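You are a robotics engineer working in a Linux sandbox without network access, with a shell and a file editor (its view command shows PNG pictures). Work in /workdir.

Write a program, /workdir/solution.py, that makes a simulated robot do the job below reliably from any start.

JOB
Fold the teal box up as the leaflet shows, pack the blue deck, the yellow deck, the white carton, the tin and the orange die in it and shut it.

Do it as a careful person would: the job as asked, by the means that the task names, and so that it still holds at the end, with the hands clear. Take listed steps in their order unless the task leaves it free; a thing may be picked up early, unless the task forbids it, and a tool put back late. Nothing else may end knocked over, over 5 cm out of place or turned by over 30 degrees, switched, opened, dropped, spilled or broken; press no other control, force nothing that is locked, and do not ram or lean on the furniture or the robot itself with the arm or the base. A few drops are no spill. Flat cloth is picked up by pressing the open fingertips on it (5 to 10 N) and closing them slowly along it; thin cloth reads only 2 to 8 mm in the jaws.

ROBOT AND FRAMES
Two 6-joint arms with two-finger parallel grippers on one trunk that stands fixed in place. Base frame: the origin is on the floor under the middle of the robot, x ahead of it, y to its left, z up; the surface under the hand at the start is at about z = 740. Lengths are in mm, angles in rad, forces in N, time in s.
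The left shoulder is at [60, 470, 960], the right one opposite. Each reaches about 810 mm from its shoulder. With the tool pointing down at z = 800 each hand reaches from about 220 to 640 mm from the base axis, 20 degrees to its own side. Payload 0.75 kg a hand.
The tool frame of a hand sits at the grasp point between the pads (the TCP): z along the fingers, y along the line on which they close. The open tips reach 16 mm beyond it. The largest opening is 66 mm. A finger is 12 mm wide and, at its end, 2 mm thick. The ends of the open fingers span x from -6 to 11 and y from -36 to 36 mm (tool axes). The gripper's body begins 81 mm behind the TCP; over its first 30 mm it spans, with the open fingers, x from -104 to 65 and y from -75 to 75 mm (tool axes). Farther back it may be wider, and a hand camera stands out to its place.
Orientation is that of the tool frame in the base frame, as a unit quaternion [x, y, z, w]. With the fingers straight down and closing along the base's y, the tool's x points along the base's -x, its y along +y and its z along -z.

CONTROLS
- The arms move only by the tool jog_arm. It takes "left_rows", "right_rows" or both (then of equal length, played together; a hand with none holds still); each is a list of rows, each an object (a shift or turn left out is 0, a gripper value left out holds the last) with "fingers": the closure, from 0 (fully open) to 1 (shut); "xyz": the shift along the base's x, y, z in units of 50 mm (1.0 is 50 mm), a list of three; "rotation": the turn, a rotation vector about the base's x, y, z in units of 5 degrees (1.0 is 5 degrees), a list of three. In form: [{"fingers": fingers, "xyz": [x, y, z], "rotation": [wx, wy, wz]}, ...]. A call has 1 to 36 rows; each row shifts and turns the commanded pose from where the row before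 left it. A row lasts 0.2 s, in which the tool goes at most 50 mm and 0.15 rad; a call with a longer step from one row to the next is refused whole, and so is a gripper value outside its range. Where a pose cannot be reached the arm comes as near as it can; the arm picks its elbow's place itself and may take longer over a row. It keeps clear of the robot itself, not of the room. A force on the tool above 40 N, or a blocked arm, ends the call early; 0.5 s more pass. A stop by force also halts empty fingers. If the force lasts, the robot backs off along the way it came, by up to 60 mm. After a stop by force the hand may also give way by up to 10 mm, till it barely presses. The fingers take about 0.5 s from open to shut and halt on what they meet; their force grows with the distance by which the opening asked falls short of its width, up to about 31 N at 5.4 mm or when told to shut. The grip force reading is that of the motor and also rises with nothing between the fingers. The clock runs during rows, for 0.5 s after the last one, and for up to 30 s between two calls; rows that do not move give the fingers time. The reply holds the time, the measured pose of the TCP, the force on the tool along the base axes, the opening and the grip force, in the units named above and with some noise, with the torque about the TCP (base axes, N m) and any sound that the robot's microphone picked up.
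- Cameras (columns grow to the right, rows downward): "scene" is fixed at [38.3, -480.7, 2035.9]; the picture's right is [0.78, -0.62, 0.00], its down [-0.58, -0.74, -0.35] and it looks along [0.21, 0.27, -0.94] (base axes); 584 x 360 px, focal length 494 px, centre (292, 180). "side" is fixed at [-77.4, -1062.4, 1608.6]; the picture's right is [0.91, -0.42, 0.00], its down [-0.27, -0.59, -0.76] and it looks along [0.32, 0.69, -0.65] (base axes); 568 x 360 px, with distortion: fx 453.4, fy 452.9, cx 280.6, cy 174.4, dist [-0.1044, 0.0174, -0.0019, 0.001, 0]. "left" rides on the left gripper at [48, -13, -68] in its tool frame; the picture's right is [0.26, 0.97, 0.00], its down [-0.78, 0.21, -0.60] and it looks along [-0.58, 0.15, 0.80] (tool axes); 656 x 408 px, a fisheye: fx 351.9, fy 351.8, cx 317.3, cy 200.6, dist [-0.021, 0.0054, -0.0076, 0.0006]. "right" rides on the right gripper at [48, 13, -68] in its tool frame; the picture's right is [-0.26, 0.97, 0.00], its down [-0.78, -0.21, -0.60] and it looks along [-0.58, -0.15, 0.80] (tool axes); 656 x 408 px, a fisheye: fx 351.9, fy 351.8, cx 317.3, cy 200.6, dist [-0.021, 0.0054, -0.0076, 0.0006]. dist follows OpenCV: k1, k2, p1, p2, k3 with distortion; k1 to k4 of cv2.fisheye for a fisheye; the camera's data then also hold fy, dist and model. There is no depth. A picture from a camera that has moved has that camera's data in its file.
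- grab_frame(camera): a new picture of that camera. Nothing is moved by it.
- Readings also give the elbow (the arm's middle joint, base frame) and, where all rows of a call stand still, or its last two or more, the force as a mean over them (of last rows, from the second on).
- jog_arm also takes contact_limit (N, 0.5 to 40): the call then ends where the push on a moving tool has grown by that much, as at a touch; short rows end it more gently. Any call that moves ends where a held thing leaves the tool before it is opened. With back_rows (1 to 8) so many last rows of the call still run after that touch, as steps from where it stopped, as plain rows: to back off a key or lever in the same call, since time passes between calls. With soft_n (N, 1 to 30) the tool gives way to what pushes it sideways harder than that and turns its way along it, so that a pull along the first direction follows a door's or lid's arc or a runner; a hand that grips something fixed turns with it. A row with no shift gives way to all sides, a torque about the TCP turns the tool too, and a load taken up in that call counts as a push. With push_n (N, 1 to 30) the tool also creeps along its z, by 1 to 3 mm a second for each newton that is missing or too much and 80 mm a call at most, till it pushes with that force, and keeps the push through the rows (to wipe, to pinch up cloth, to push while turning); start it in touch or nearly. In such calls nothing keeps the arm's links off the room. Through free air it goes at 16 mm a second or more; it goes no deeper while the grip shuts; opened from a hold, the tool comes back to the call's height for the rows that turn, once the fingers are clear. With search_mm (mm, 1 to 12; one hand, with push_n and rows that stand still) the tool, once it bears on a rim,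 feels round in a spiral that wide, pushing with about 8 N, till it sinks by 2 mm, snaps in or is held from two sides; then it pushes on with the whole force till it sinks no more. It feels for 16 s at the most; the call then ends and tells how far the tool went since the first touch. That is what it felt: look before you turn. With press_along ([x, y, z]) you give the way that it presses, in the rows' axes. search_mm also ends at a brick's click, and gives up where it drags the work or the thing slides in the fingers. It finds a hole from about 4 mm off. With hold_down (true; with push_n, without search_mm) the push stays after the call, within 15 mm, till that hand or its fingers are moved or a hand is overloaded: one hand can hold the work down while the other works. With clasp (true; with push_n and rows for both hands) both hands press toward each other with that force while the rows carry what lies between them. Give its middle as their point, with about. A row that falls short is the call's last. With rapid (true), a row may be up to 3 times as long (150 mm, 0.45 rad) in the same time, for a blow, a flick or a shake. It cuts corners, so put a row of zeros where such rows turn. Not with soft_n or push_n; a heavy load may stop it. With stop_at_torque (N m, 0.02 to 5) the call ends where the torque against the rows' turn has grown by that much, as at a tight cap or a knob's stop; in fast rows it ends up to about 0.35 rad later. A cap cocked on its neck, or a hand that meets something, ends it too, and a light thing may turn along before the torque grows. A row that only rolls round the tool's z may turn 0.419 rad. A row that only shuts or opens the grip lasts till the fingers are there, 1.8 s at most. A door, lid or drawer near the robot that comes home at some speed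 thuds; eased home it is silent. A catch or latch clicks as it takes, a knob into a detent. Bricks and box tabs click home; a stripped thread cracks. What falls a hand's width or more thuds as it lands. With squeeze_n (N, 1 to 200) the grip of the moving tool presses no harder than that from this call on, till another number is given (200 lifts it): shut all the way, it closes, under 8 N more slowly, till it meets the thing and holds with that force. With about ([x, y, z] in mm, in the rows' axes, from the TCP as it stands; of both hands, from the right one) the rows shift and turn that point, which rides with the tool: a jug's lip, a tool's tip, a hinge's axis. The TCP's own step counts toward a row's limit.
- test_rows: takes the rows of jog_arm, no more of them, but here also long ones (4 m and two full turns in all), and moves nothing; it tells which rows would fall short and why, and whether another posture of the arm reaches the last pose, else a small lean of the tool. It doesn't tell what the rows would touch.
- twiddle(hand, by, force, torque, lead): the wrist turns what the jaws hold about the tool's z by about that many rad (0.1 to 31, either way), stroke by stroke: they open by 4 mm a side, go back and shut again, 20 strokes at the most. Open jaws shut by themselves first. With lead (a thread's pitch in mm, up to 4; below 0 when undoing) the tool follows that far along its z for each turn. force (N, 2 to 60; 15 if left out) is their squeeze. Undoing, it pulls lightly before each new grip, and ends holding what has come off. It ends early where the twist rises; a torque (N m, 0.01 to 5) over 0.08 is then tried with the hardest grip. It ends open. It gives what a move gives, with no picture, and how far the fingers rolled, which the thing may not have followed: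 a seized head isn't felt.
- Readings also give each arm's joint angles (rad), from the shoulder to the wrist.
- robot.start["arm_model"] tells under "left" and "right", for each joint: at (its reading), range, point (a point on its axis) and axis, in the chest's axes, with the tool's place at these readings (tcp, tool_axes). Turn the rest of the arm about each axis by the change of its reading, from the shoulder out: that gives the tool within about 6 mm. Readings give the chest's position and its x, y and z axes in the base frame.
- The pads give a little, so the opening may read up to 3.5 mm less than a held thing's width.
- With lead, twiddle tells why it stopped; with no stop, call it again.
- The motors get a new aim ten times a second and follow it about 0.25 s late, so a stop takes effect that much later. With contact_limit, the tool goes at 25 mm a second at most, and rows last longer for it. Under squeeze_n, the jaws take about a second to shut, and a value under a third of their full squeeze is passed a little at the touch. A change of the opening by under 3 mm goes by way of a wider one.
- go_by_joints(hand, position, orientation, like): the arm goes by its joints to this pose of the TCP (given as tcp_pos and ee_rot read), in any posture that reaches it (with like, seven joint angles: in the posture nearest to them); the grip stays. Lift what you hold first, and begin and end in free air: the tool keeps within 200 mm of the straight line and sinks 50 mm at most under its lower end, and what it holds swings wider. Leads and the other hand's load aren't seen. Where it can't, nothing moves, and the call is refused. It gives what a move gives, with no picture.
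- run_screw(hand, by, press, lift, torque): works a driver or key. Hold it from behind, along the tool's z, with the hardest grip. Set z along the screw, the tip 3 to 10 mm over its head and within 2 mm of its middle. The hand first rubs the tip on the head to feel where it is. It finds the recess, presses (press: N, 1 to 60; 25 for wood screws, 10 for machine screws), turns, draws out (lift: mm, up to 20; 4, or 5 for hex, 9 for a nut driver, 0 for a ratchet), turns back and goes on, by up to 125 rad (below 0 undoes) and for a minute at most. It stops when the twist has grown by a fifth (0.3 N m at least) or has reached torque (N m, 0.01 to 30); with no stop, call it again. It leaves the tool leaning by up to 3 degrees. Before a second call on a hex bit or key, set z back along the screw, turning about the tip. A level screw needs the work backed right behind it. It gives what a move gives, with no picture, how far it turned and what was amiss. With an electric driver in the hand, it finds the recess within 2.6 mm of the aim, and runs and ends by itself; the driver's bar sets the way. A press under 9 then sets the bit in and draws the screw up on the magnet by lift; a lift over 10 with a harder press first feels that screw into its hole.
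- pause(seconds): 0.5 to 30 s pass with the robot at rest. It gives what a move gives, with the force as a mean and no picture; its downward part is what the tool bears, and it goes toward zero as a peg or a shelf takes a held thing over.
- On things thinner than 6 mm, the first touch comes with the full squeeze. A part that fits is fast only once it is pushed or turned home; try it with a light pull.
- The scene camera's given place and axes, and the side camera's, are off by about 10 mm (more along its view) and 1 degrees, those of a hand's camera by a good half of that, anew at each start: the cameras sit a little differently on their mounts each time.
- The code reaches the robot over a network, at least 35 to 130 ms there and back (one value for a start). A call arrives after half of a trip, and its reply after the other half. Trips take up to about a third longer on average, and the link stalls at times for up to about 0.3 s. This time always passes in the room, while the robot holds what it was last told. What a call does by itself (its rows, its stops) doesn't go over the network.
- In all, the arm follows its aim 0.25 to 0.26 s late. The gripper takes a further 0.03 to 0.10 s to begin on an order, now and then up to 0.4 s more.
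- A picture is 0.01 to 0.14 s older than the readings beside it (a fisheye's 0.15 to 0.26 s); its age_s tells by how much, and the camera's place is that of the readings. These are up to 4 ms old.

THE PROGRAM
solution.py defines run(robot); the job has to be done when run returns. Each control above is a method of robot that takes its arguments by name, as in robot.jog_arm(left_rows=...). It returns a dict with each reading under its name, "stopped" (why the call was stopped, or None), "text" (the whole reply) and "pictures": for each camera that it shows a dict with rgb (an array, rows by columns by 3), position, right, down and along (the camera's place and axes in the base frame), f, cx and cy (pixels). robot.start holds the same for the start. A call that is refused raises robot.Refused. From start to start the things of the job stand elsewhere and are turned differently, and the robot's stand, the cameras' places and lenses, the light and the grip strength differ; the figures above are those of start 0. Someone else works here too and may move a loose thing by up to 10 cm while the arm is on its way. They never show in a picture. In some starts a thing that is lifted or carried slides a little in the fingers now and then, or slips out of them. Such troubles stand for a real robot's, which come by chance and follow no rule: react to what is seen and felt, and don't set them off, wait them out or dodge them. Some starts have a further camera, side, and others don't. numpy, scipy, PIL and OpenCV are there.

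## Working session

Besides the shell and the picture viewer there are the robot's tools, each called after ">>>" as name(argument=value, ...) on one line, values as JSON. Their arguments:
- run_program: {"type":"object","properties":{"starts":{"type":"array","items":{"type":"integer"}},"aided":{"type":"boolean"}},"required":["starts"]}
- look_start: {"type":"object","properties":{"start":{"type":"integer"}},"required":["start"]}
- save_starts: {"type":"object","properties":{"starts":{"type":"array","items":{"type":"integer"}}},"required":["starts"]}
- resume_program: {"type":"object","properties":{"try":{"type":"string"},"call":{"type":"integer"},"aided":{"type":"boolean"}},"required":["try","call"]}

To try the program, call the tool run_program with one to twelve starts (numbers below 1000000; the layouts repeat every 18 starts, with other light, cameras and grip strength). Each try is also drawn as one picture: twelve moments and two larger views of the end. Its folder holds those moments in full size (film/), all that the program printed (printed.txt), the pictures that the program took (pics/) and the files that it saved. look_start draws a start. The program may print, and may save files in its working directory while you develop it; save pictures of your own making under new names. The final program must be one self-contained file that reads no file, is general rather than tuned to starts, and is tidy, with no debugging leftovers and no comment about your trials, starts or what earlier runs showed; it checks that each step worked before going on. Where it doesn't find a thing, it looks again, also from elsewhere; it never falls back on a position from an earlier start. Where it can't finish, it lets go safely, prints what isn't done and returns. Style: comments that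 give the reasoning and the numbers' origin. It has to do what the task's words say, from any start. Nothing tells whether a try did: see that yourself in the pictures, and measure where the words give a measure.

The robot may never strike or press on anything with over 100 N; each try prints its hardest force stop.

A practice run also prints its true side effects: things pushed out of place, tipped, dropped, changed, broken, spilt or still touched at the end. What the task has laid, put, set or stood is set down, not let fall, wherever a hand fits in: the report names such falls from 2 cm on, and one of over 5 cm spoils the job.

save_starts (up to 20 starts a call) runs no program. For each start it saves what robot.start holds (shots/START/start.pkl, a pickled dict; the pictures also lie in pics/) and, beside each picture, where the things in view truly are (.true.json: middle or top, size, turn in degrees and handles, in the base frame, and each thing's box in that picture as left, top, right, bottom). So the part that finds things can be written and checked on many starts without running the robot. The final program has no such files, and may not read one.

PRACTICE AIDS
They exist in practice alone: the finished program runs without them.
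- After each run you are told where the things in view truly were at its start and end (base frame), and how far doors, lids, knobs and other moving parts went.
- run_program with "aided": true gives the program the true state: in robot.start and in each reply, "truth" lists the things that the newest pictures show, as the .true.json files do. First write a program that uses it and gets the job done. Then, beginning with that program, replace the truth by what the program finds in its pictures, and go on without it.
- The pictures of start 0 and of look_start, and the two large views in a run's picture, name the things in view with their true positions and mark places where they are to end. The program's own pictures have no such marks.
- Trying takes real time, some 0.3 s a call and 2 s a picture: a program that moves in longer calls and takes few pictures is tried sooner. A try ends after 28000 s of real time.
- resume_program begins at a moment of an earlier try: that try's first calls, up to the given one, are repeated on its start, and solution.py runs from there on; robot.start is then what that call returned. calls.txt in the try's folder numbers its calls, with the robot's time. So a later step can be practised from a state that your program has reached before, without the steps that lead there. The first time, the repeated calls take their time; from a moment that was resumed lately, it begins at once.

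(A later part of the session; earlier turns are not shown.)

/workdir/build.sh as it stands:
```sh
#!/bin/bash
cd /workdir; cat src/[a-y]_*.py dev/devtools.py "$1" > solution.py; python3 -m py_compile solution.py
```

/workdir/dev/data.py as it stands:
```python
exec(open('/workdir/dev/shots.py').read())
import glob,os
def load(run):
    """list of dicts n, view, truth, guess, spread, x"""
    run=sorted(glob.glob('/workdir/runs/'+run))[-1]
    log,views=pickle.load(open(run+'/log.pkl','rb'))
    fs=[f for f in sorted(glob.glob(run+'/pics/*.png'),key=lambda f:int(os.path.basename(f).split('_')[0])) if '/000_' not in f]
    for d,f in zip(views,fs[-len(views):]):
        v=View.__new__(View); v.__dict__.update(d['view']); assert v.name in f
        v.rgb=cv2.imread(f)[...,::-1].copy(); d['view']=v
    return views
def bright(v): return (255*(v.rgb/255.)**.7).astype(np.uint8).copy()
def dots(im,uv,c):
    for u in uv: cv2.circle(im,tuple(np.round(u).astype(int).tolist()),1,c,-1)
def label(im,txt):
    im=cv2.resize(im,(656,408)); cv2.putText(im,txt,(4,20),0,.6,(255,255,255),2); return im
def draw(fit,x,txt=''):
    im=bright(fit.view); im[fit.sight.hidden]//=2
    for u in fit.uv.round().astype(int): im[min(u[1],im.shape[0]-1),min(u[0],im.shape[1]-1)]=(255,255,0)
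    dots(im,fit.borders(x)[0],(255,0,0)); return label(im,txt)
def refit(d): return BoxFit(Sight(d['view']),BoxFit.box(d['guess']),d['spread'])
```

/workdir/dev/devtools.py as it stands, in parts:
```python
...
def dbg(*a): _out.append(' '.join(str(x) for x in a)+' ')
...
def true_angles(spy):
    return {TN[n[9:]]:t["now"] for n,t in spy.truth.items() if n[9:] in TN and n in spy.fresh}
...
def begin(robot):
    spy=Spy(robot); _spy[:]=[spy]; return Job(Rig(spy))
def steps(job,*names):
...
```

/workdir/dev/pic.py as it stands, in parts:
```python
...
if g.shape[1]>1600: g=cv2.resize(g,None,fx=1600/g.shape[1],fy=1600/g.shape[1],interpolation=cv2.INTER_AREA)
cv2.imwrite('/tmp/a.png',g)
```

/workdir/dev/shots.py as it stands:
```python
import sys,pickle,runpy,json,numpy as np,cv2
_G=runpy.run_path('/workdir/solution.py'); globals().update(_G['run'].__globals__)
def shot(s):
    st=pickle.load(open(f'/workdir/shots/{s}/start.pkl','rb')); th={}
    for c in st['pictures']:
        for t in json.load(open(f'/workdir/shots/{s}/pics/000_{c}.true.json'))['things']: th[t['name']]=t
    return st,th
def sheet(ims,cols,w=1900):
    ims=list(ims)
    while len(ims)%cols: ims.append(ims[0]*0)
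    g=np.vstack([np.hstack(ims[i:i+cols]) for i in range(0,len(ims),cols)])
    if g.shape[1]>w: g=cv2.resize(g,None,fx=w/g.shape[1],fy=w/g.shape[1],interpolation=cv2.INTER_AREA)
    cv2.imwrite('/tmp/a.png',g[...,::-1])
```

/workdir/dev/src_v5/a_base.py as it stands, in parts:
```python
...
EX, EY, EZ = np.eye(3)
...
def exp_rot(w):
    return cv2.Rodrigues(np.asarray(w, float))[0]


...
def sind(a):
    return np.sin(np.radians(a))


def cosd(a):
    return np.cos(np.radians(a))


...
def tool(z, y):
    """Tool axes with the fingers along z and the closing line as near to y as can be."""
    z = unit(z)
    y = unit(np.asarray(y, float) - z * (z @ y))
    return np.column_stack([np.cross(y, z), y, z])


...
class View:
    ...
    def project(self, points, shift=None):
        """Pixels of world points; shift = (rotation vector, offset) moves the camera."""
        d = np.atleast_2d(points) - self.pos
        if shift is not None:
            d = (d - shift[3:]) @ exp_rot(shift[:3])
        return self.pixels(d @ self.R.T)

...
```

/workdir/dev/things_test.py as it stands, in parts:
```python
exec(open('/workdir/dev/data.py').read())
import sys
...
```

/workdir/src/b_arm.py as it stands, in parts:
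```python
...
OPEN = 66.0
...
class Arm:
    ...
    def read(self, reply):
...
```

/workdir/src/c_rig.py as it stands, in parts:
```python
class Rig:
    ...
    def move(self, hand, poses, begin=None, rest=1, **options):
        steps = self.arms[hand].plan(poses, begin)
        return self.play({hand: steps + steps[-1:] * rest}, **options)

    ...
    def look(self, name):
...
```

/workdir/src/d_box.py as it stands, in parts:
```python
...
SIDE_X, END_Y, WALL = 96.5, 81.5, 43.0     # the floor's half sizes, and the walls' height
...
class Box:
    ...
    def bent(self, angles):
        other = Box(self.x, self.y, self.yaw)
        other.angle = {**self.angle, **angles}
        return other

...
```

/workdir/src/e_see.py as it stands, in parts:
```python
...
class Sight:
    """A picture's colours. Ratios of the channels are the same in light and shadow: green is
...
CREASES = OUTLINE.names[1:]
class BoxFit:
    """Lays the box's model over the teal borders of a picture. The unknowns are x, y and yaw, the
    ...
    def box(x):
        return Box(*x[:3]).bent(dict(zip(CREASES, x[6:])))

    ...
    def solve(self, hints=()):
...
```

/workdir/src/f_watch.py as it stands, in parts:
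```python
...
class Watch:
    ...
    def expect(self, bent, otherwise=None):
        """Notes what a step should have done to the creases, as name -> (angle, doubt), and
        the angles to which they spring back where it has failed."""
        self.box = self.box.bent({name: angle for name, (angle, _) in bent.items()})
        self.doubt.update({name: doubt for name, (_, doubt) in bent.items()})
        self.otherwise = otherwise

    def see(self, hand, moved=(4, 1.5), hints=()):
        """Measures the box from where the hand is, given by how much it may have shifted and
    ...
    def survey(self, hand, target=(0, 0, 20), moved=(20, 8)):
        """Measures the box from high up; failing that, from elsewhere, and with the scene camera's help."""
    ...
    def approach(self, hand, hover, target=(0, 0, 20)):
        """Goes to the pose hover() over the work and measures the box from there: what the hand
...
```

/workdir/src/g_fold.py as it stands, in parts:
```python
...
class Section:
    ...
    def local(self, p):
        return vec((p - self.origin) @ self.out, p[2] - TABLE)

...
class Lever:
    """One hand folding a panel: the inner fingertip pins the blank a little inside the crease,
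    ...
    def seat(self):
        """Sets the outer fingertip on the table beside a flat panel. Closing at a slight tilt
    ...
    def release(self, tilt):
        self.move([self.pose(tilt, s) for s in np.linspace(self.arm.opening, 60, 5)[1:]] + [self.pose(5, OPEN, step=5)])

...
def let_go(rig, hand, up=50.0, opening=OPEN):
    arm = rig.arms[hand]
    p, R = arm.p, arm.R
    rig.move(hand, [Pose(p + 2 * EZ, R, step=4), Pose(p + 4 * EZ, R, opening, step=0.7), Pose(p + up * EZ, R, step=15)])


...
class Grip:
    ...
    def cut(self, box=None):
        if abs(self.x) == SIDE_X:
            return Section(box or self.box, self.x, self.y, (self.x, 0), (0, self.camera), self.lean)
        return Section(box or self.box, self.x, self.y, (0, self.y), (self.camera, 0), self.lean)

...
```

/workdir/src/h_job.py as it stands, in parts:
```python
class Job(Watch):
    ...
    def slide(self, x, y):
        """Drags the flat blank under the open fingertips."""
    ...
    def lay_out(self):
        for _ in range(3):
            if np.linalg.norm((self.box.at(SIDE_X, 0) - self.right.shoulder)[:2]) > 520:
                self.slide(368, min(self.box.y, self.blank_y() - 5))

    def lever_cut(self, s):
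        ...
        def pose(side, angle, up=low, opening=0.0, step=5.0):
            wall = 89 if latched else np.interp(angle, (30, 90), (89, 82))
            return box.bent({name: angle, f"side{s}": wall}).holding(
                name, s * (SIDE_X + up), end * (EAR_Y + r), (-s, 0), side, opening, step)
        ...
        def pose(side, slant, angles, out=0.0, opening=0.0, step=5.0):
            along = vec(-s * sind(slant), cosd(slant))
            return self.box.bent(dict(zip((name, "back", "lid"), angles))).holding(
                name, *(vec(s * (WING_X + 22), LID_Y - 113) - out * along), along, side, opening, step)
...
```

>>> run_program(starts=[1,6,15,10], aided=true)

```text
start 1: the program ran to its end; ended at 316 s after 117 calls; force stops 0; side effects: none; picture: runs/070_start1/film.png
truly, at the start (base frame, mm): teal box middle [392.0, -216.0, 741.0], turned 156.0 degrees; blue deck middle [422.0, 70.0, 758.0], turned -176.0 degrees; teal box inside top [391.0, -218.0, 743.0], turned 156.0 degrees; yellow deck middle [326.0, 68.0, 758.0], turned 177.0 degrees; white carton middle [324.0, 168.0, 762.0], turned -174.0 degrees; tin middle [420.0, 170.0, 761.0], turned -179.0 degrees; orange die middle [370.0, 259.0, 761.0], turned -165.0 degrees; red parts board middle [372.0, 164.0, 744.0], turned -179.0 degrees; teal box right side middle [284.0, -168.0, 741.0], turned to 0.0 degrees (shut 90.0, open 0.0); teal box right front ear middle [327.0, -72.0, 741.0], turned to -0.0 degrees (shut 90.0, open 0.0); teal box right back ear middle [242.0, -262.0, 741.0], turned to 0.0 degrees (shut 90.0, open 0.0); teal box front wall middle [434.0, -122.0, 741.0], turned to -0.0 degrees (shut 90.0, open 0.0); teal box wall top middle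 [444.0, -100.0, 741.0], turned to -0.0 degrees (shut 90.0, open 0.0); teal box inner wall middle [454.0, -77.0, 741.0], turned to 0.0 degrees (shut 90.0, open 0.0); teal box back wall middle [349.0, -311.0, 741.0], turned to -0.0 degrees (shut 90.0, open 0.0); teal box right lid wing middle [209.0, -358.0, 741.0], turned to 0.0 degrees (shut 90.0, open 0.0)
truly, at the end (base frame, mm): teal box middle [368.0, -212.0, 741.0], turned 149.0 degrees; blue deck middle [422.0, 70.0, 758.0], turned -176.0 degrees; teal box inside top [367.0, -213.0, 743.0], turned 149.0 degrees; yellow deck middle [326.0, 68.0, 758.0], turned 177.0 degrees; white carton middle [324.0, 168.0, 762.0], turned -174.0 degrees; tin middle [420.0, 170.0, 761.0], turned -179.0 degrees; orange die middle [370.0, 259.0, 761.0], turned -165.0 degrees; teal box left side middle [470.0, -273.0, 742.0], turned to 0.1 degrees (shut 90.0, open 0.0); teal box left back ear middle [416.0, -360.0, 742.0], turned to 0.3 degrees (shut 90.0, open 0.0); teal box left front ear middle [524.0, -182.0, 742.0], turned to 0.0 degrees (shut 90.0, open 0.0); teal box back wall middle [315.0, -300.0, 742.0], turned to 0.1 degrees (shut 90.0, open 0.0); teal box front wall middle [421.0, -123.0, 742.0], turned to 0.2 degrees (shut 90.0, open 0.0); teal box wall top middle [434.0, -102.0, 742.0], turned to -0.0 degrees (shut 90.0, open 0.0); teal box left lid wing middle [356.0, -443.0, 742.0], turned to 0.1 degrees (shut 90.0, open 0.0); teal box inner wall middle [447.0, -81.0, 742.0], turned to -0.0 degrees (shut 90.0, open 0.0); teal box lid middle [265.0, -384.0, 742.0], turned to -0.1 degrees (shut 90.0, open 0.0)
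truly, parts that move: teal box right side turns from 90 (shut) to 0 (open) degrees: 0 at the start, 0 to 0 on the way, 0 at the end; teal box right front ear turns from 90 (shut) to 0 (open) degrees: -0 at the start, -0 to -0 on the way, -0 at the end; teal box right back ear turns from 90 (shut) to 0 (open) degrees: 0 at the start, 0 to 0 on the way, 0 at the end; teal box front wall turns from 90 (shut) to 0 (open) degrees: -0 at the start, -0 to 0.3 on the way, 0.2 at the end; teal box wall top turns from 90 (shut) to 0 (open) degrees: -0 at the start, -0 to -0 on the way, -0 at the end; teal box inner wall turns from 90 (shut) to 0 (open) degrees: 0 at the start, 0 to 0 on the way, -0 at the end; teal box back wall turns from 90 (shut) to 0 (open) degrees: -0 at the start, -0 to 0.1 on the way, 0.1 at the end; teal box right lid wing turns from 90 (shut) to 0 (open) degrees: 0 at the start, 0 to 0 on the way, 0 at the end

start 6: the program ran to its end; ended at 279 s after 109 calls; force stops 0; side effects: none; picture: runs/070_start6/film.png
truly, at the start (base frame, mm): teal box middle [324.0, -101.0, 741.0], turned -179.0 degrees; blue deck middle [464.0, 252.0, 758.0], turned -83.0 degrees; teal box inside top [324.0, -103.0, 743.0], turned -179.0 degrees; yellow deck middle [470.0, 157.0, 758.0], turned -90.0 degrees; white carton middle [370.0, 150.0, 762.0], turned -81.0 degrees; tin middle [364.0, 246.0, 761.0], turned -86.0 degrees; orange die middle [277.0, 192.0, 761.0], turned -72.0 degrees; teal box front wall middle [322.0, 2.0, 741.0], turned to -0.0 degrees (shut 90.0, open 0.0); teal box wall top middle [322.0, 27.0, 741.0], turned to -0.0 degrees (shut 90.0, open 0.0); teal box inner wall middle [322.0, 51.0, 741.0], turned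 to 0.0 degrees (shut 90.0, open 0.0); teal box left side middle [442.0, -99.0, 741.0], turned to 0.0 degrees (shut 90.0, open 0.0); teal box left front ear middle [440.0, 6.0, 741.0], turned to -0.0 degrees (shut 90.0, open 0.0); teal box right side middle [206.0, -103.0, 741.0], turned to 0.0 degrees (shut 90.0, open 0.0); teal box right front ear middle [204.0, 2.0, 741.0], turned to -0.0 degrees (shut 90.0, open 0.0); teal box back wall middle [325.0, -204.0, 741.0], turned to -0.0 degrees (shut 90.0, open 0.0); teal box left back ear middle [443.0, -202.0, 741.0], turned to 0.0 degrees (shut 90.0, open 0.0)
truly, at the end (base frame, mm): teal box middle [366.0, -96.0, 741.0], turned 177.0 degrees; blue deck middle [464.0, 252.0, 758.0], turned -83.0 degrees; teal box inside top [366.0, -98.0, 743.0], turned 177.0 degrees; yellow deck middle [470.0, 157.0, 758.0], turned -90.0 degrees; white carton middle [370.0, 150.0, 762.0], turned -81.0 degrees; tin middle [364.0, 246.0, 761.0], turned -86.0 degrees; orange die middle [277.0, 192.0, 761.0], turned -72.0 degrees; teal box left side middle [484.0, -103.0, 745.0], turned to 10.2 degrees (shut 90.0, open 0.0); teal box left back ear middle [478.0, -205.0, 745.0], turned to 0.2 degrees (shut 90.0, open 0.0); teal box left front ear middle [489.0, 3.0, 745.0], turned to 0.1 degrees (shut 90.0, open 0.0); box leaflet middle [631.0, -144.0, 873.0], turned -95.0 degrees; teal box back wall middle [361.0, -199.0, 742.0], turned to 0.1 degrees (shut 90.0, open 0.0); teal box front wall middle [371.0, 7.0, 742.0], turned to 0.3 degrees (shut 90.0, open 0.0); teal box wall top middle [373.0, 32.0, 742.0], turned to -0.0 degrees (shut 90.0, open 0.0); teal box left lid wing middle [464.0, -306.0, 742.0], turned to 0.1 degrees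 (shut 90.0, open 0.0); teal box inner wall middle [374.0, 56.0, 742.0], turned to -0.0 degrees (shut 90.0, open 0.0)
truly, parts that move: teal box front wall turns from 90 (shut) to 0 (open) degrees: -0 at the start, -0 to 0.3 on the way, 0.3 at the end; teal box wall top turns from 90 (shut) to 0 (open) degrees: -0 at the start, -0 to -0 on the way, -0 at the end; teal box inner wall turns from 90 (shut) to 0 (open) degrees: 0 at the start, 0 to 0 on the way, -0 at the end; teal box left side turns from 90 (shut) to 0 (open) degrees: 0 at the start, 0 to 31.5 on the way, 10.2 at the end; teal box left front ear turns from 90 (shut) to 0 (open) degrees: -0 at the start, -0 to 0.1 on the way, 0.1 at the end; teal box right side turns from 90 (shut) to 0 (open) degrees: 0 at the start, 0 to 0.4 on the way, 0.4 at the end; teal box right front ear turns from 90 (shut) to 0 (open) degrees: -0 at the start, -0 to -0 on the way, -0 at the end; teal box back wall turns from 90 (shut) to 0 (open) degrees: -0 at the start, -0 to 0.2 on the way, 0.1 at the end

start 15: the program ran to its end; ended at 245 s after 96 calls; force stops 0; side effects: none; picture: runs/070_start15/film.png
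truly, at the start (base frame, mm): teal box middle [357.0, -189.0, 741.0], turned 145.0 degrees; blue deck middle [301.0, 286.0, 758.0], turned 4.0 degrees; teal box inside top [356.0, -190.0, 743.0], turned 145.0 degrees; yellow deck middle [397.0, 288.0, 758.0], turned -3.0 degrees; white carton middle [399.0, 188.0, 762.0], turned 6.0 degrees; tin middle [303.0, 186.0, 761.0], turned 1.0 degrees; orange die middle [353.0, 97.0, 761.0], turned 15.0 degrees; teal box right front ear middle [319.0, -35.0, 741.0], turned to 0.0 degrees (shut 90.0, open 0.0); teal box right side middle [259.0, -122.0, 741.0], turned to 0.0 degrees (shut 90.0, open 0.0); teal box front wall middle [415.0, -103.0, 741.0], turned to -0.0 degrees (shut 90.0, open 0.0); teal box wall top middle [429.0, -83.0, 741.0], turned to -0.0 degrees (shut 90.0, open 0.0); teal box inner wall middle [443.0, -63.0, 741.0], turned to 0.0 degrees (shut 90.0, open 0.0); teal box right back ear middle [201.0, -206.0, 741.0], turned to 0.0 degrees (shut 90.0, open 0.0); teal box back wall middle [298.0, -274.0, 741.0], turned to -0.0 degrees (shut 90.0, open 0.0); red parts board middle [351.0, 192.0, 744.0], turned 1.0 degrees; teal box left front ear middle [513.0, -169.0, 741.0], turned to -0.0 degrees (shut 90.0, open 0.0)
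truly, at the end (base frame, mm): teal box middle [389.0, -170.0, 741.0], turned 143.0 degrees; blue deck middle [301.0, 286.0, 758.0], turned 4.0 degrees; teal box inside top [388.0, -171.0, 743.0], turned 143.0 degrees; yellow deck middle [397.0, 288.0, 758.0], turned -3.0 degrees; white carton middle [399.0, 188.0, 762.0], turned 6.0 degrees; tin middle [303.0, 186.0, 761.0], turned 1.0 degrees; orange die middle [353.0, 97.0, 761.0], turned 15.0 degrees; teal box left side middle [483.0, -241.0, 745.0], turned to 8.1 degrees (shut 90.0, open 0.0); teal box left back ear middle [421.0, -322.0, 745.0], turned to 0.1 degrees (shut 90.0, open 0.0); teal box left front ear middle [546.0, -157.0, 745.0], turned to 0.1 degrees (shut 90.0, open 0.0); teal box back wall middle [327.0, -252.0, 742.0], turned to 0.1 degrees (shut 90.0, open 0.0); teal box front wall middle [451.0, -87.0, 742.0], turned to 0.1 degrees (shut 90.0, open 0.0); teal box wall top middle [466.0, -67.0, 742.0], turned to -0.0 degrees (shut 90.0, open 0.0); teal box left lid wing middle [352.0, -398.0, 742.0], turned to 0.1 degrees (shut 90.0, open 0.0); teal box inner wall middle [481.0, -48.0, 742.0], turned to -0.0 degrees (shut 90.0, open 0.0); teal box lid middle [267.0, -330.0, 742.0], turned to -0.1 degrees (shut 90.0, open 0.0)
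truly, parts that move: teal box right front ear turns from 90 (shut) to 0 (open) degrees: 0 at the start, 0 to 0 on the way, -0 at the end; teal box right side turns from 90 (shut) to 0 (open) degrees: 0 at the start, 0 to 0.4 on the way, 0.4 at the end; teal box front wall turns from 90 (shut) to 0 (open) degrees: -0 at the start, -0 to 0.3 on the way, 0.1 at the end; teal box wall top turns from 90 (shut) to 0 (open) degrees: -0 at the start, -0 to -0 on the way, -0 at the end; teal box inner wall turns from 90 (shut) to 0 (open) degrees: 0 at the start, 0 to 0 on the way, -0 at the end; teal box right back ear turns from 90 (shut) to 0 (open) degrees: 0 at the start, 0 to 0.3 on the way, 0.3 at the end; teal box back wall turns from 90 (shut) to 0 (open) degrees: -0 at the start, -0 to 0.1 on the way, 0.1 at the end; teal box left front ear turns from 90 (shut) to 0 (open) degrees: -0 at the start, -0 to 0.1 on the way, 0.1 at the end

start 10: the program ran to its end; ended at 221 s after 80 calls; force stops 0; side effects: none; picture: runs/070_start10/film.png
truly, at the start (base frame, mm): teal box middle [450.0, -134.0, 741.0], turned -172.0 degrees; blue deck middle [593.0, 206.0, 758.0], turned -87.0 degrees; teal box inside top [451.0, -136.0, 743.0], turned -172.0 degrees; yellow deck middle [593.0, 110.0, 758.0], turned -94.0 degrees; white carton middle [493.0, 110.0, 762.0], turned -85.0 degrees; tin middle [493.0, 206.0, 761.0], turned -90.0 degrees; orange die middle [403.0, 158.0, 761.0], turned -76.0 degrees; teal box right front ear middle [318.0, -47.0, 741.0], turned to -0.0 degrees (shut 90.0, open 0.0); teal box right side middle [333.0, -151.0, 741.0], turned to 0.0 degrees (shut 90.0, open 0.0); teal box front wall middle [435.0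, -32.0, 741.0], turned to -0.0 degrees (shut 90.0, open 0.0); teal box wall top middle [432.0, -7.0, 741.0], turned to -0.0 degrees (shut 90.0, open 0.0); teal box inner wall middle [428.0, 17.0, 741.0], turned to 0.0 degrees (shut 90.0, open 0.0); teal box right back ear middle [349.0, -253.0, 741.0], turned to 0.0 degrees (shut 90.0, open 0.0); teal box back wall middle [465.0, -236.0, 741.0], turned to -0.0 degrees (shut 90.0, open 0.0); red parts board middle [498.0, 158.0, 744.0], turned -90.0 degrees; teal box left front ear middle [552.0, -13.0, 741.0], turned to -0.0 degrees (shut 90.0, open 0.0)
truly, at the end (base frame, mm): teal box middle [352.0, -185.0, 741.0], turned -173.0 degrees; blue deck middle [593.0, 206.0, 758.0], turned -87.0 degrees; teal box inside top [352.0, -187.0, 743.0], turned -173.0 degrees; yellow deck middle [593.0, 110.0, 758.0], turned -94.0 degrees; white carton middle [493.0, 110.0, 762.0], turned -85.0 degrees; tin middle [493.0, 206.0, 761.0], turned -90.0 degrees; orange die middle [403.0, 158.0, 761.0], turned -76.0 degrees; teal box left side middle [468.0, -170.0, 745.0], turned to 10.1 degrees (shut 90.0, open 0.0); teal box left back ear middle [482.0, -271.0, 745.0], turned to 0.2 degrees (shut 90.0, open 0.0); teal box left front ear middle [455.0, -65.0, 745.0], turned to 0.0 degrees (shut 90.0, open 0.0); teal box back wall middle [365.0, -287.0, 742.0], turned to 0.1 degrees (shut 90.0, open 0.0); teal box front wall middle [338.0, -83.0, 742.0], turned to 0.2 degrees (shut 90.0, open 0.0); teal box wall top middle [335.0, -58.0, 742.0], turned to 0.0 degrees (shut 90.0, open 0.0); teal box left lid wing middle [486.0, -373.0, 742.0], turned to 0.1 degrees (shut 90.0, open 0.0); teal box inner wall middle [332.0, -34.0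, 742.0], turned to 0.0 degrees (shut 90.0, open 0.0); teal box lid middle [378.0, -384.0, 742.0], turned to -0.1 degrees (shut 90.0, open 0.0)
truly, parts that move: teal box right front ear turns from 90 (shut) to 0 (open) degrees: -0 at the start, -0 to -0 on the way, 0 at the end; teal box right side turns from 90 (shut) to 0 (open) degrees: 0 at the start, 0 to 0.1 on the way, 0.1 at the end; teal box front wall turns from 90 (shut) to 0 (open) degrees: -0 at the start, -0 to 0.3 on the way, 0.2 at the end; teal box wall top turns from 90 (shut) to 0 (open) degrees: -0 at the start, -0 to -0 on the way, 0 at the end; teal box inner wall turns from 90 (shut) to 0 (open) degrees: 0 at the start, 0 to 0 on the way, 0 at the end; teal box right back ear turns from 90 (shut) to 0 (open) degrees: 0 at the start, 0 to 0.2 on the way, 0.2 at the end; teal box back wall turns from 90 (shut) to 0 (open) degrees: -0 at the start, -0 to 0.1 on the way, 0.1 at the end; teal box left front ear turns from 90 (shut) to 0 (open) degrees: -0 at the start, -0 to -0 on the way, 0 at the end
```

```bash
cd /workdir; for s in 1 6 15 10; do echo S$s; grep "=>" runs/070_start$s/trace.txt | cut -c1-260; done
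```

```text
S1
.15/2 .11/5 => staged t1 s+=6 do-0.7 g7 F6,12 | t5 s+=10 do-1.2 g7 F8,11 | t8 s+=0 do-4.5 g0 F6,12 | t12 s+=0 do-8.7 g0 F5,12 | t16 s+=0 do-8.9 g0 F6,10
.15/5 .12/5 => fast t16 s+=0 do-6.1 g0 F5,11
.16/1 .8/2 => hard t16 s+=0 do-11.4 g0 F5,14
.16/1 .15/5 .6/2 => drag t17 s+=0 do-9.5 g0 F6,11
.16/4 .15/3 .14/3 .11/4 => all t17 s+=0 do-11.1 g0 F6,10
.16/3 .14/3 .9/3 => deep t17 s+=0 do-17.1 g0 F4,9
S6
.14/4 .14/4 .10/2 => staged t2 s+=6 do-0.9 g6 F7,14 | t6 s+=11 do-1.0 g6 F8,13 | t9 s+=0 do-5.4 g0 F6,14 | t13 s+=0 do-8.9 g0 F6,14 | t17 s+=0 do-9.5 g0 F6,11
.15/5 .12/3 => deep t16 s+=0 do-16.3 g0 F4,13
.16/0 .14/6 .11/2 => fast t17 s+=0 do-5.8 g0 F7,12
.15/3 .8/3 => hard t16 s+=6 do-9.5 g0 F4,17
.15/2 .14/3 .12/6 => drag t17 s+=32 do-2.2 g8 F8,15
S15
.16/3 .13/5 => staged t1 s+=6 do-0.8 g7 F3,13 | t5 s+=10 do-0.7 g6 F6,12 | t8 s+=0 do-5.3 g0 F5,11 | t12 s+=0 do-8.4 g0 F3,12 | t16 s+=0 do-8.7 g0 F5,10
.15/3 .14/4 .13/3 .9/2 => drag t16 s+=0 do-9.3 g0 F6,10
.16/1 .15/2 .9/3 => all t18 s+=4 do-11.1 g0 F6,11
.16/4 .10/4 => deep t16 s+=29 do-1.8 g8 F5,11
S10
.14/4 .14/1 .11/3 => staged t2 s+=7 do-0.7 g6 F8,14 | t6 s+=12 do-0.5 g6 F8,13 | t9 s+=15 do-1.4 g6 F8,13 | t13 s+=0 do-5.9 g0 F7,13 | t17 s+=0 do-8.2 g0 F6,12
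.14/2 .11/4 => hard t16 s+=6 do-10.0 g0 F5,16
.16/0 .14/4 .14/4 .7/4 => drag t16 s+=32 do-2.9 g6 F8,14
```

```bash
cd /workdir; cat > /tmp/z.py <<'E'
exec(open('/workdir/dev/data.py').read())
ims=[]
for run in ('070_start10','070_start6'):
  V=[d for d in load(run) if d['view'].name=='right' and 'x' not in d and d['view'].tips[2]<765]
  for d in V[:4]+V[-1:]:
    v=d['view']; y=v.tool[:,1]*np.sign(v.tool[0,1]); c=v.project(v.tips+y*v.opening/2)[0].astype(int)
    im=(255*(v.rgb/255.)**.55).astype(np.uint8); im=np.pad(im,((60,60),(60,60),(0,0)))[c[1]+15:c[1]+105,c[0]+15:c[0]+105][::-1,::-1]
    im=cv2.resize(im,None,fx=3,fy=3,interpolation=cv2.INTER_CUBIC).copy(); cv2.putText(im,'%d s%.0f'%(d['n'],d['truth'].get('teal box left side',{'now':-1})['now']),(4,20),0,.6,(255,255,255),2); ims.append(im)
cv2.imwrite('/tmp/a.png',np.vstack([np.hstack(ims[:5]),np.hstack(ims[5:])])[...,::-1])
E
python3 /tmp/z.py
```

```text
(no output)
```

View /tmp/a.png

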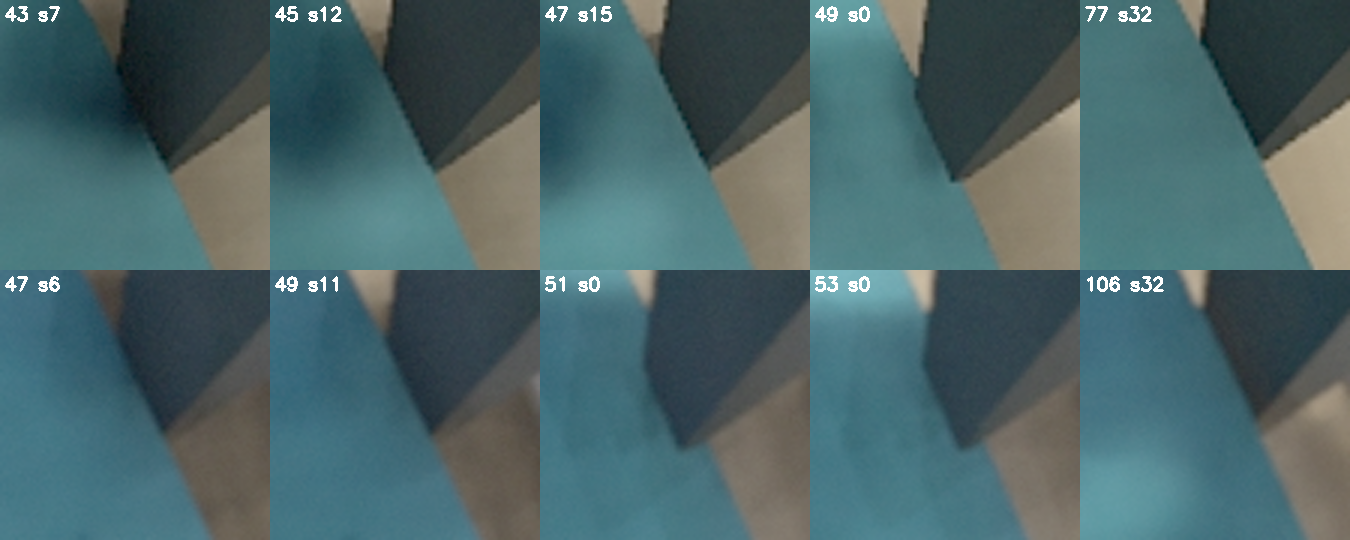

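```bash
cd /workdir; cat > /tmp/z.py <<'E'
exec(open('/workdir/dev/data.py').read())
np.set_printoptions(precision=1,suppress=True)
for run in ('070_start10','070_start6','070_start15'):
  A=load(run)
  V=[d for d in A if d['view'].name=='right' and 'x' not in d and d['view'].tips[2]<765]
  for d in V[:4]+V[-1:]:
    v=d['view']; T=d['truth']; s=T['teal box left side']; b=T.get('teal box')
    last=[e for e in A if e['n']<d['n'] and 'x' in e][-1]; box=BoxFit.box(last['x']).bent({'side1':s['now']})
    y=v.tool[:,1]*np.sign(v.tool[0,1])
    f=BoxFit(Sight(v),box,np.r_[6,6,2,3,2,2,[0.3]*len(CREASES)]).solve()
    lean=exp_rot(np.radians([f.x[4],f.x[5],0])); bb=f.box(f.x)
    def loc(p): return bb.local((p-v.tips)@lean+v.tips-f.x[3]*EZ)
    o,i=loc(v.tips+y*v.opening/2),loc(v.tips-y*v.opening/2)
    print(run[-2:],d['n'],'th %.1f'%s['now'],'side z %.1f'%s['centre'][2],'box',b and (b['centre'],b['tilt']),'read tilt %.1f'%np.degrees(np.arcsin(y[2])),'fit %.2f'%f.share,f.x[3:6],'out',o[[0,2]]-[96.5,0],'in',i[[0,2]]-[96.5,0],'edge %.1f %.1f'%(43*cosd(s['now']),43*sind(s['now'])))
E
python3 /tmp/z.py
```

```text
10 43 th 7.0 side z 744.0 box ([375.0, -177.0, 741.0], 0) read tilt 2.0 fit 1.00 [-0.1 -0.  -0. ] out [42.6  4.8] in [-11.9   2.9] edge 42.7 5.2
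10 45 th 12.0 side z 746.0 box ([374.0, -178.0, 741.0], 0) read tilt 5.9 fit 1.00 [-0.7 -0.  -0.1] out [42.1  8.9] in [-12.4   3.4] edge 42.1 8.9
10 47 th 15.3 side z 747.0 box ([373.0, -178.0, 741.0], 0) read tilt 8.4 fit 1.00 [-0.4 -0.1 -0. ] out [41.5 10.8] in [-11.7   3. ] edge 41.5 11.3
10 49 th 0.1 side z 742.0 box ([372.0, -178.0, 741.0], 0) read tilt 12.3 fit 1.00 [-0.5  0.1 -0.2] out [35.3 13.7] in [-12.9   3.4] edge 43.0 0.1
10 77 th 32.5 side z 753.0 box ([355.0, -184.0, 741.0], 0) read tilt 16.0 fit 0.99 [-2.4  0.5  0.2] out [36.  20.9] in [-17.9   5.3] edge 36.3 23.1
t6 47 th 6.4 side z 744.0 box ([382.0, -89.0, 741.0], 0) read tilt 2.3 fit 0.93 [-0.2 -0.4 -0.2] out [42.6  4.6] in [-12.4   2.6] edge 42.7 4.8
t6 49 th 11.3 side z 746.0 box ([381.0, -89.0, 741.0], 0) read tilt 6.3 fit 0.93 [-0.2 -0.3 -0.5] out [42.2  8.3] in [-12.5   2.7] edge 42.2 8.4
t6 51 th 0.1 side z 741.0 box ([380.0, -90.0, 741.0], 0) read tilt 9.1 fit 0.94 [-0.3 -0.2 -0.4] out [36.4 10.6] in [-13.7   3. ] edge 43.0 0.1
t6 53 th 0.1 side z 741.0 box ([380.0, -90.0, 741.0], 0) read tilt 12.8 fit 0.96 [ 0.2 -0.3 -0.4] out [33.5 12.8] in [-12.5   2.7] edge 43.0 0.1
t6 106 th 31.5 side z 753.0 box ([368.0, -96.0, 741.0], 0) read tilt 16.8 fit 0.97 [-1.9 -0.1 -0.1] out [37.1 19.5] in [-12.2   4.7] edge 36.7 22.5
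15 37 th 5.5 side z 744.0 box ([363.0, -191.0, 741.0], 0) read tilt 1.5 fit 1.00 [-1.4 -0.1  0.1] out [42.2  4.7] in [-9.8  3.3] edge 42.8 4.1
15 39 th 10.4 side z 745.0 box ([363.0, -191.0, 741.0], 0) read tilt 5.5 fit 1.00 [-0.9 -0.4  0.2] out [42.1  8.1] in [-9.8  3.2] edge 42.3 7.8
15 41 th 0.1 side z 742.0 box ([362.0, -191.0, 741.0], 0) read tilt 8.5 fit 1.00 [-0.7 -0.1  0.3] out [35.9 10.3] in [-11.1   3.1] edge 43.0 0.1
15 43 th 0.1 side z 742.0 box ([361.0, -190.0, 741.0], 0) read tilt 12.3 fit 0.99 [-0.7 -0.2  0.3] out [33.4 12.8] in [-10.    3.2] edge 43.0 0.1
15 93 th 28.7 side z 752.0 box ([393.0, -171.0, 741.0], 0) read tilt 16.3 fit 1.00 [-0.6 -0.2  0.4] out [38.2 18.6] in [-13.2   3.3] edge 37.7 20.6
```

```bash
cd /workdir; cat > exp/lift2.py <<'E'

def trial(job, name, push, inward, drag, close, lead, squeeze):
    s = 1
    job.approach("right", lambda: job.lever_cut(s).pose(WALL + 5, 70, -4, OPEN, 1, step=30))
    L = Lever(job.rig, "right", job.lever_cut(s), WALL); arm = L.arm
    try:
        L.seat()
        o = arm.opening; L.pin += 5; poses = []
        for k, t in enumerate((L.level, -1, 1, 4, 8, 12, 16, 20)):
            slid = close * max(k - 2, 0)
            span = (o - WALL) * cosd(t) + WALL * cosd(0.3 * t + 3)
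            L.pin -= drag if k > 1 else 0.5
            p = L.pose(t, span, slid + lead * min(1, (k + 2) / 4), push=np.interp(k, (0, 2), (22, push)), step=99)
            p.push = p.push - np.interp(k, (0, 2), (0.3, 1)) * inward * L.cut.out
            poses.append(p)
        L.move(poses, squeeze_n=squeeze)
        job.rig.look('right'); a = true_angles(job.rig.robot).get('side1', -1)
        dbg('=>', name, 's+=%.0f do%.1f g%.0f F%.0f,%.0f' % (a, arm.opening - o, arm.grip, arm.force @ L.cut.out, arm.force[2]))
        L.move([L.pose(20, arm.opening, 0, push=9, step=3)])
        L.release(20)
    except Slipped:
        dbg('=> slipped')
    let_go(job.rig, "right", 70)
    job.expect({'side1': (5, 8)})
    if not job.see("right", (12, 3)): job.survey("right")
    a = true_angles(job.rig.robot).get('side1', -1)
    if job.box.x < 345: job.slide(385, job.box.y)
    return a > 3

def exp(job):
    job.lay_out()
    if job.box.x < 345: job.slide(375, job.box.y)
    V = [('X', 30, 10, 2.5, 1.3, 3, 200), ('Z', 32, 10, 2.5, 2, 5, 16), ('Y', 30, 3, 1, 1.3, 4, 200)]
    for v in V:
        if trial(job, *v): return
def run(robot):
    steps(begin(robot), 'calibrate', exp)
E
./build.sh exp/lift2.py; for s in 2 3 5 7 8 9 12 13; do echo S$s; sed -n '/== pack/,/== shut/p' runs/069_start$s/trace.txt | cut -c1-130 | tail -n +2 | sed 's/SEE [0-9./]*//'; done
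```

```text
S2
[372l -30,80,43 o0 F0,3,23 | 349,-91,-1 ]
[378l -29,152,119 o66  dz-1 e1,-5,0 | 349,-87,0 B=91 L=50 ]
[384l -32,48,83 o38 F-1,2,2 | 349,-93,0 B=85 P=94 L=77 ]
[387l -31,47,61 o38 F-2,6,1 | 350,-95,1 P=90 L=83 ]
[390l -34,58,43 o42 F-1,1,12 | 348,-92,0 P=86 L=94 ]
[394l -47,113,219 o66  dz-3 e6,-6,1 | 348,-92,0 ]
== shut 394 t=1166
S3
[353l -32,78,41 o0 F-6,11,23 | 364,-88,2 ]
[359l -29,152,120 o66  dz-1 e-3,-6,-1 be--6 be+-5 | 365,-85,1 be-=92 B=91 L=51 ]
[368l -32,50,82 o39 F-2,3,2 | 363,-88,2 B=85 P=92 L=76 ]
[371l -32,43,62 o37 F-2,4,2 | 363,-90,2 P=102 L=81 ]
[374l -34,58,41 o42 F-1,0,6 | 363,-89,2 B=88 P=86 L=93 ]
[378l -50,121,227 o66  dz-3 e4,-8,-1 | 363,-89,2 ]
== shut 378 t=1070
S5
[403l -38,87,18 o0 F0,-1,2 | 354,-88,-1 ]
[409l -36,149,121 o66  dz2 e5,-18,-1 be+-5 | 357,-70,-2 B=91 L=36 be-=95 be+=94 ]
[416l -33,48,79 o39 F-1,3,3 | 356,-84,0 B=85 P=92 L=78 be-=89 ]
[419l -28,46,58 o38 F-1,7,2 | 359,-87,-1 L=84 ]
[422l -32,55,43 o42 F0,1,9 | 359,-87,-1 P=86 L=93 ]
[426l -55,114,216 o66  dz-3 e9,-8,0 | 358,-87,-1 be+=90 ]
== shut 426 t=1243
S7
[415l -32,80,42 o0 F-1,2,24 | 343,-52,0 ]
[421l -33,156,120 o66  dz1 e2,-12,-1 | 343,-47,0 B=91 L=48 w+=85 ]
[429l -31,48,84 o38 F0,4,3 | 344,-52,1 be-=89 B=85 P=97 L=77 ]
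[432l -29,47,59 o39 F-3,10,2 | 345,-52,1 L=84 ]
[435l -31,57,44 o42 F0,0,10 | 345,-52,1 P=87 L=93 ]
[439l -16,63,238 o66  dz-2 e3,-4,-1 | 345,-52,1 ]
== shut 439 t=1276
S8
[376l -29,79,42 o0 F-2,6,22 | 350,-61,-1 ]
[382l -32,151,120 o66  dz0 e2,-1,0 | 350,-58,-1 B=91 L=55 ]
[390l -33,49,81 o38 F-2,5,4 | 347,-59,-1 B=85 P=101 L=74 ]
[393l -31,46,58 o39 F-2,7,2 | 348,-60,-1 L=83 ]
[396l -32,57,43 o42 F0,0,10 | 348,-59,-1 P=87 L=93 ]
[400l -18,64,257 o66  dz-3 e5,1,1 | 348,-59,-1 ]
== shut 400 t=1102
S9
[406l -32,77,47 o0 F-9,10,27 | 352,-58,-1 ]
[412l -30,151,121 o66  dz1 e5,-5,0 | 353,-54,-1 L=51 B=91 be+=92 ]
[419l -32,50,82 o38 F-1,3,2 | 351,-57,0 P=95 L=76 be-=89 B=85 ]
[422l -30,48,58 o39 F-3,8,3 | 353,-60,-1 P=90 L=84 ]
[425l -33,57,44 o42 F0,1,10 | 352,-58,-1 P=87 L=93 ]
[429l -17,55,241 o66  dz-2 e4,-2,0 | 352,-58,-1 ]
== shut 429 t=1172
S12
[381l -31,79,44 o0 F-3,1,23 | 351,-55,1 ]
[387l -30,150,120 o66  dz-2 e-3,-4,0 | 350,-50,0 B=91 L=50 ]
[393l -30,49,85 o38 F-1,2,2 | 351,-54,0 B=84 P=96 L=74 ]
[396l -30,45,62 o38 F-3,6,2 | 351,-56,1 P=93 L=82 ]
[399l -32,57,42 o42 F1,-1,3 | 351,-54,1 B=88 P=87 L=93 ]
[403l -27,61,253 o66  dz-4 e-4,-2,-1 | 351,-54,1 ]
== shut 403 t=1158
S13
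[422l -30,77,48 o0 F-3,4,22 | 349,-59,-1 ]
[428l -32,148,121 o66  dz2 e1,-1,1 | 349,-56,-1 B=91 L=52 ]
[435l -30,50,82 o38 F0,4,4 | 348,-58,0 B=85 P=96 L=76 be-=89 ]
[438l -29,46,60 o39 F-2,8,2 | 349,-59,0 L=83 ]
[441l -31,57,44 o42 F0,-1,11 | 349,-58,-1 P=86 L=93 ]
[445l -11,57,242 o66  dz-1 e-4,0,0 | 349,-58,-1 ]
== shut 445 t=1282
```

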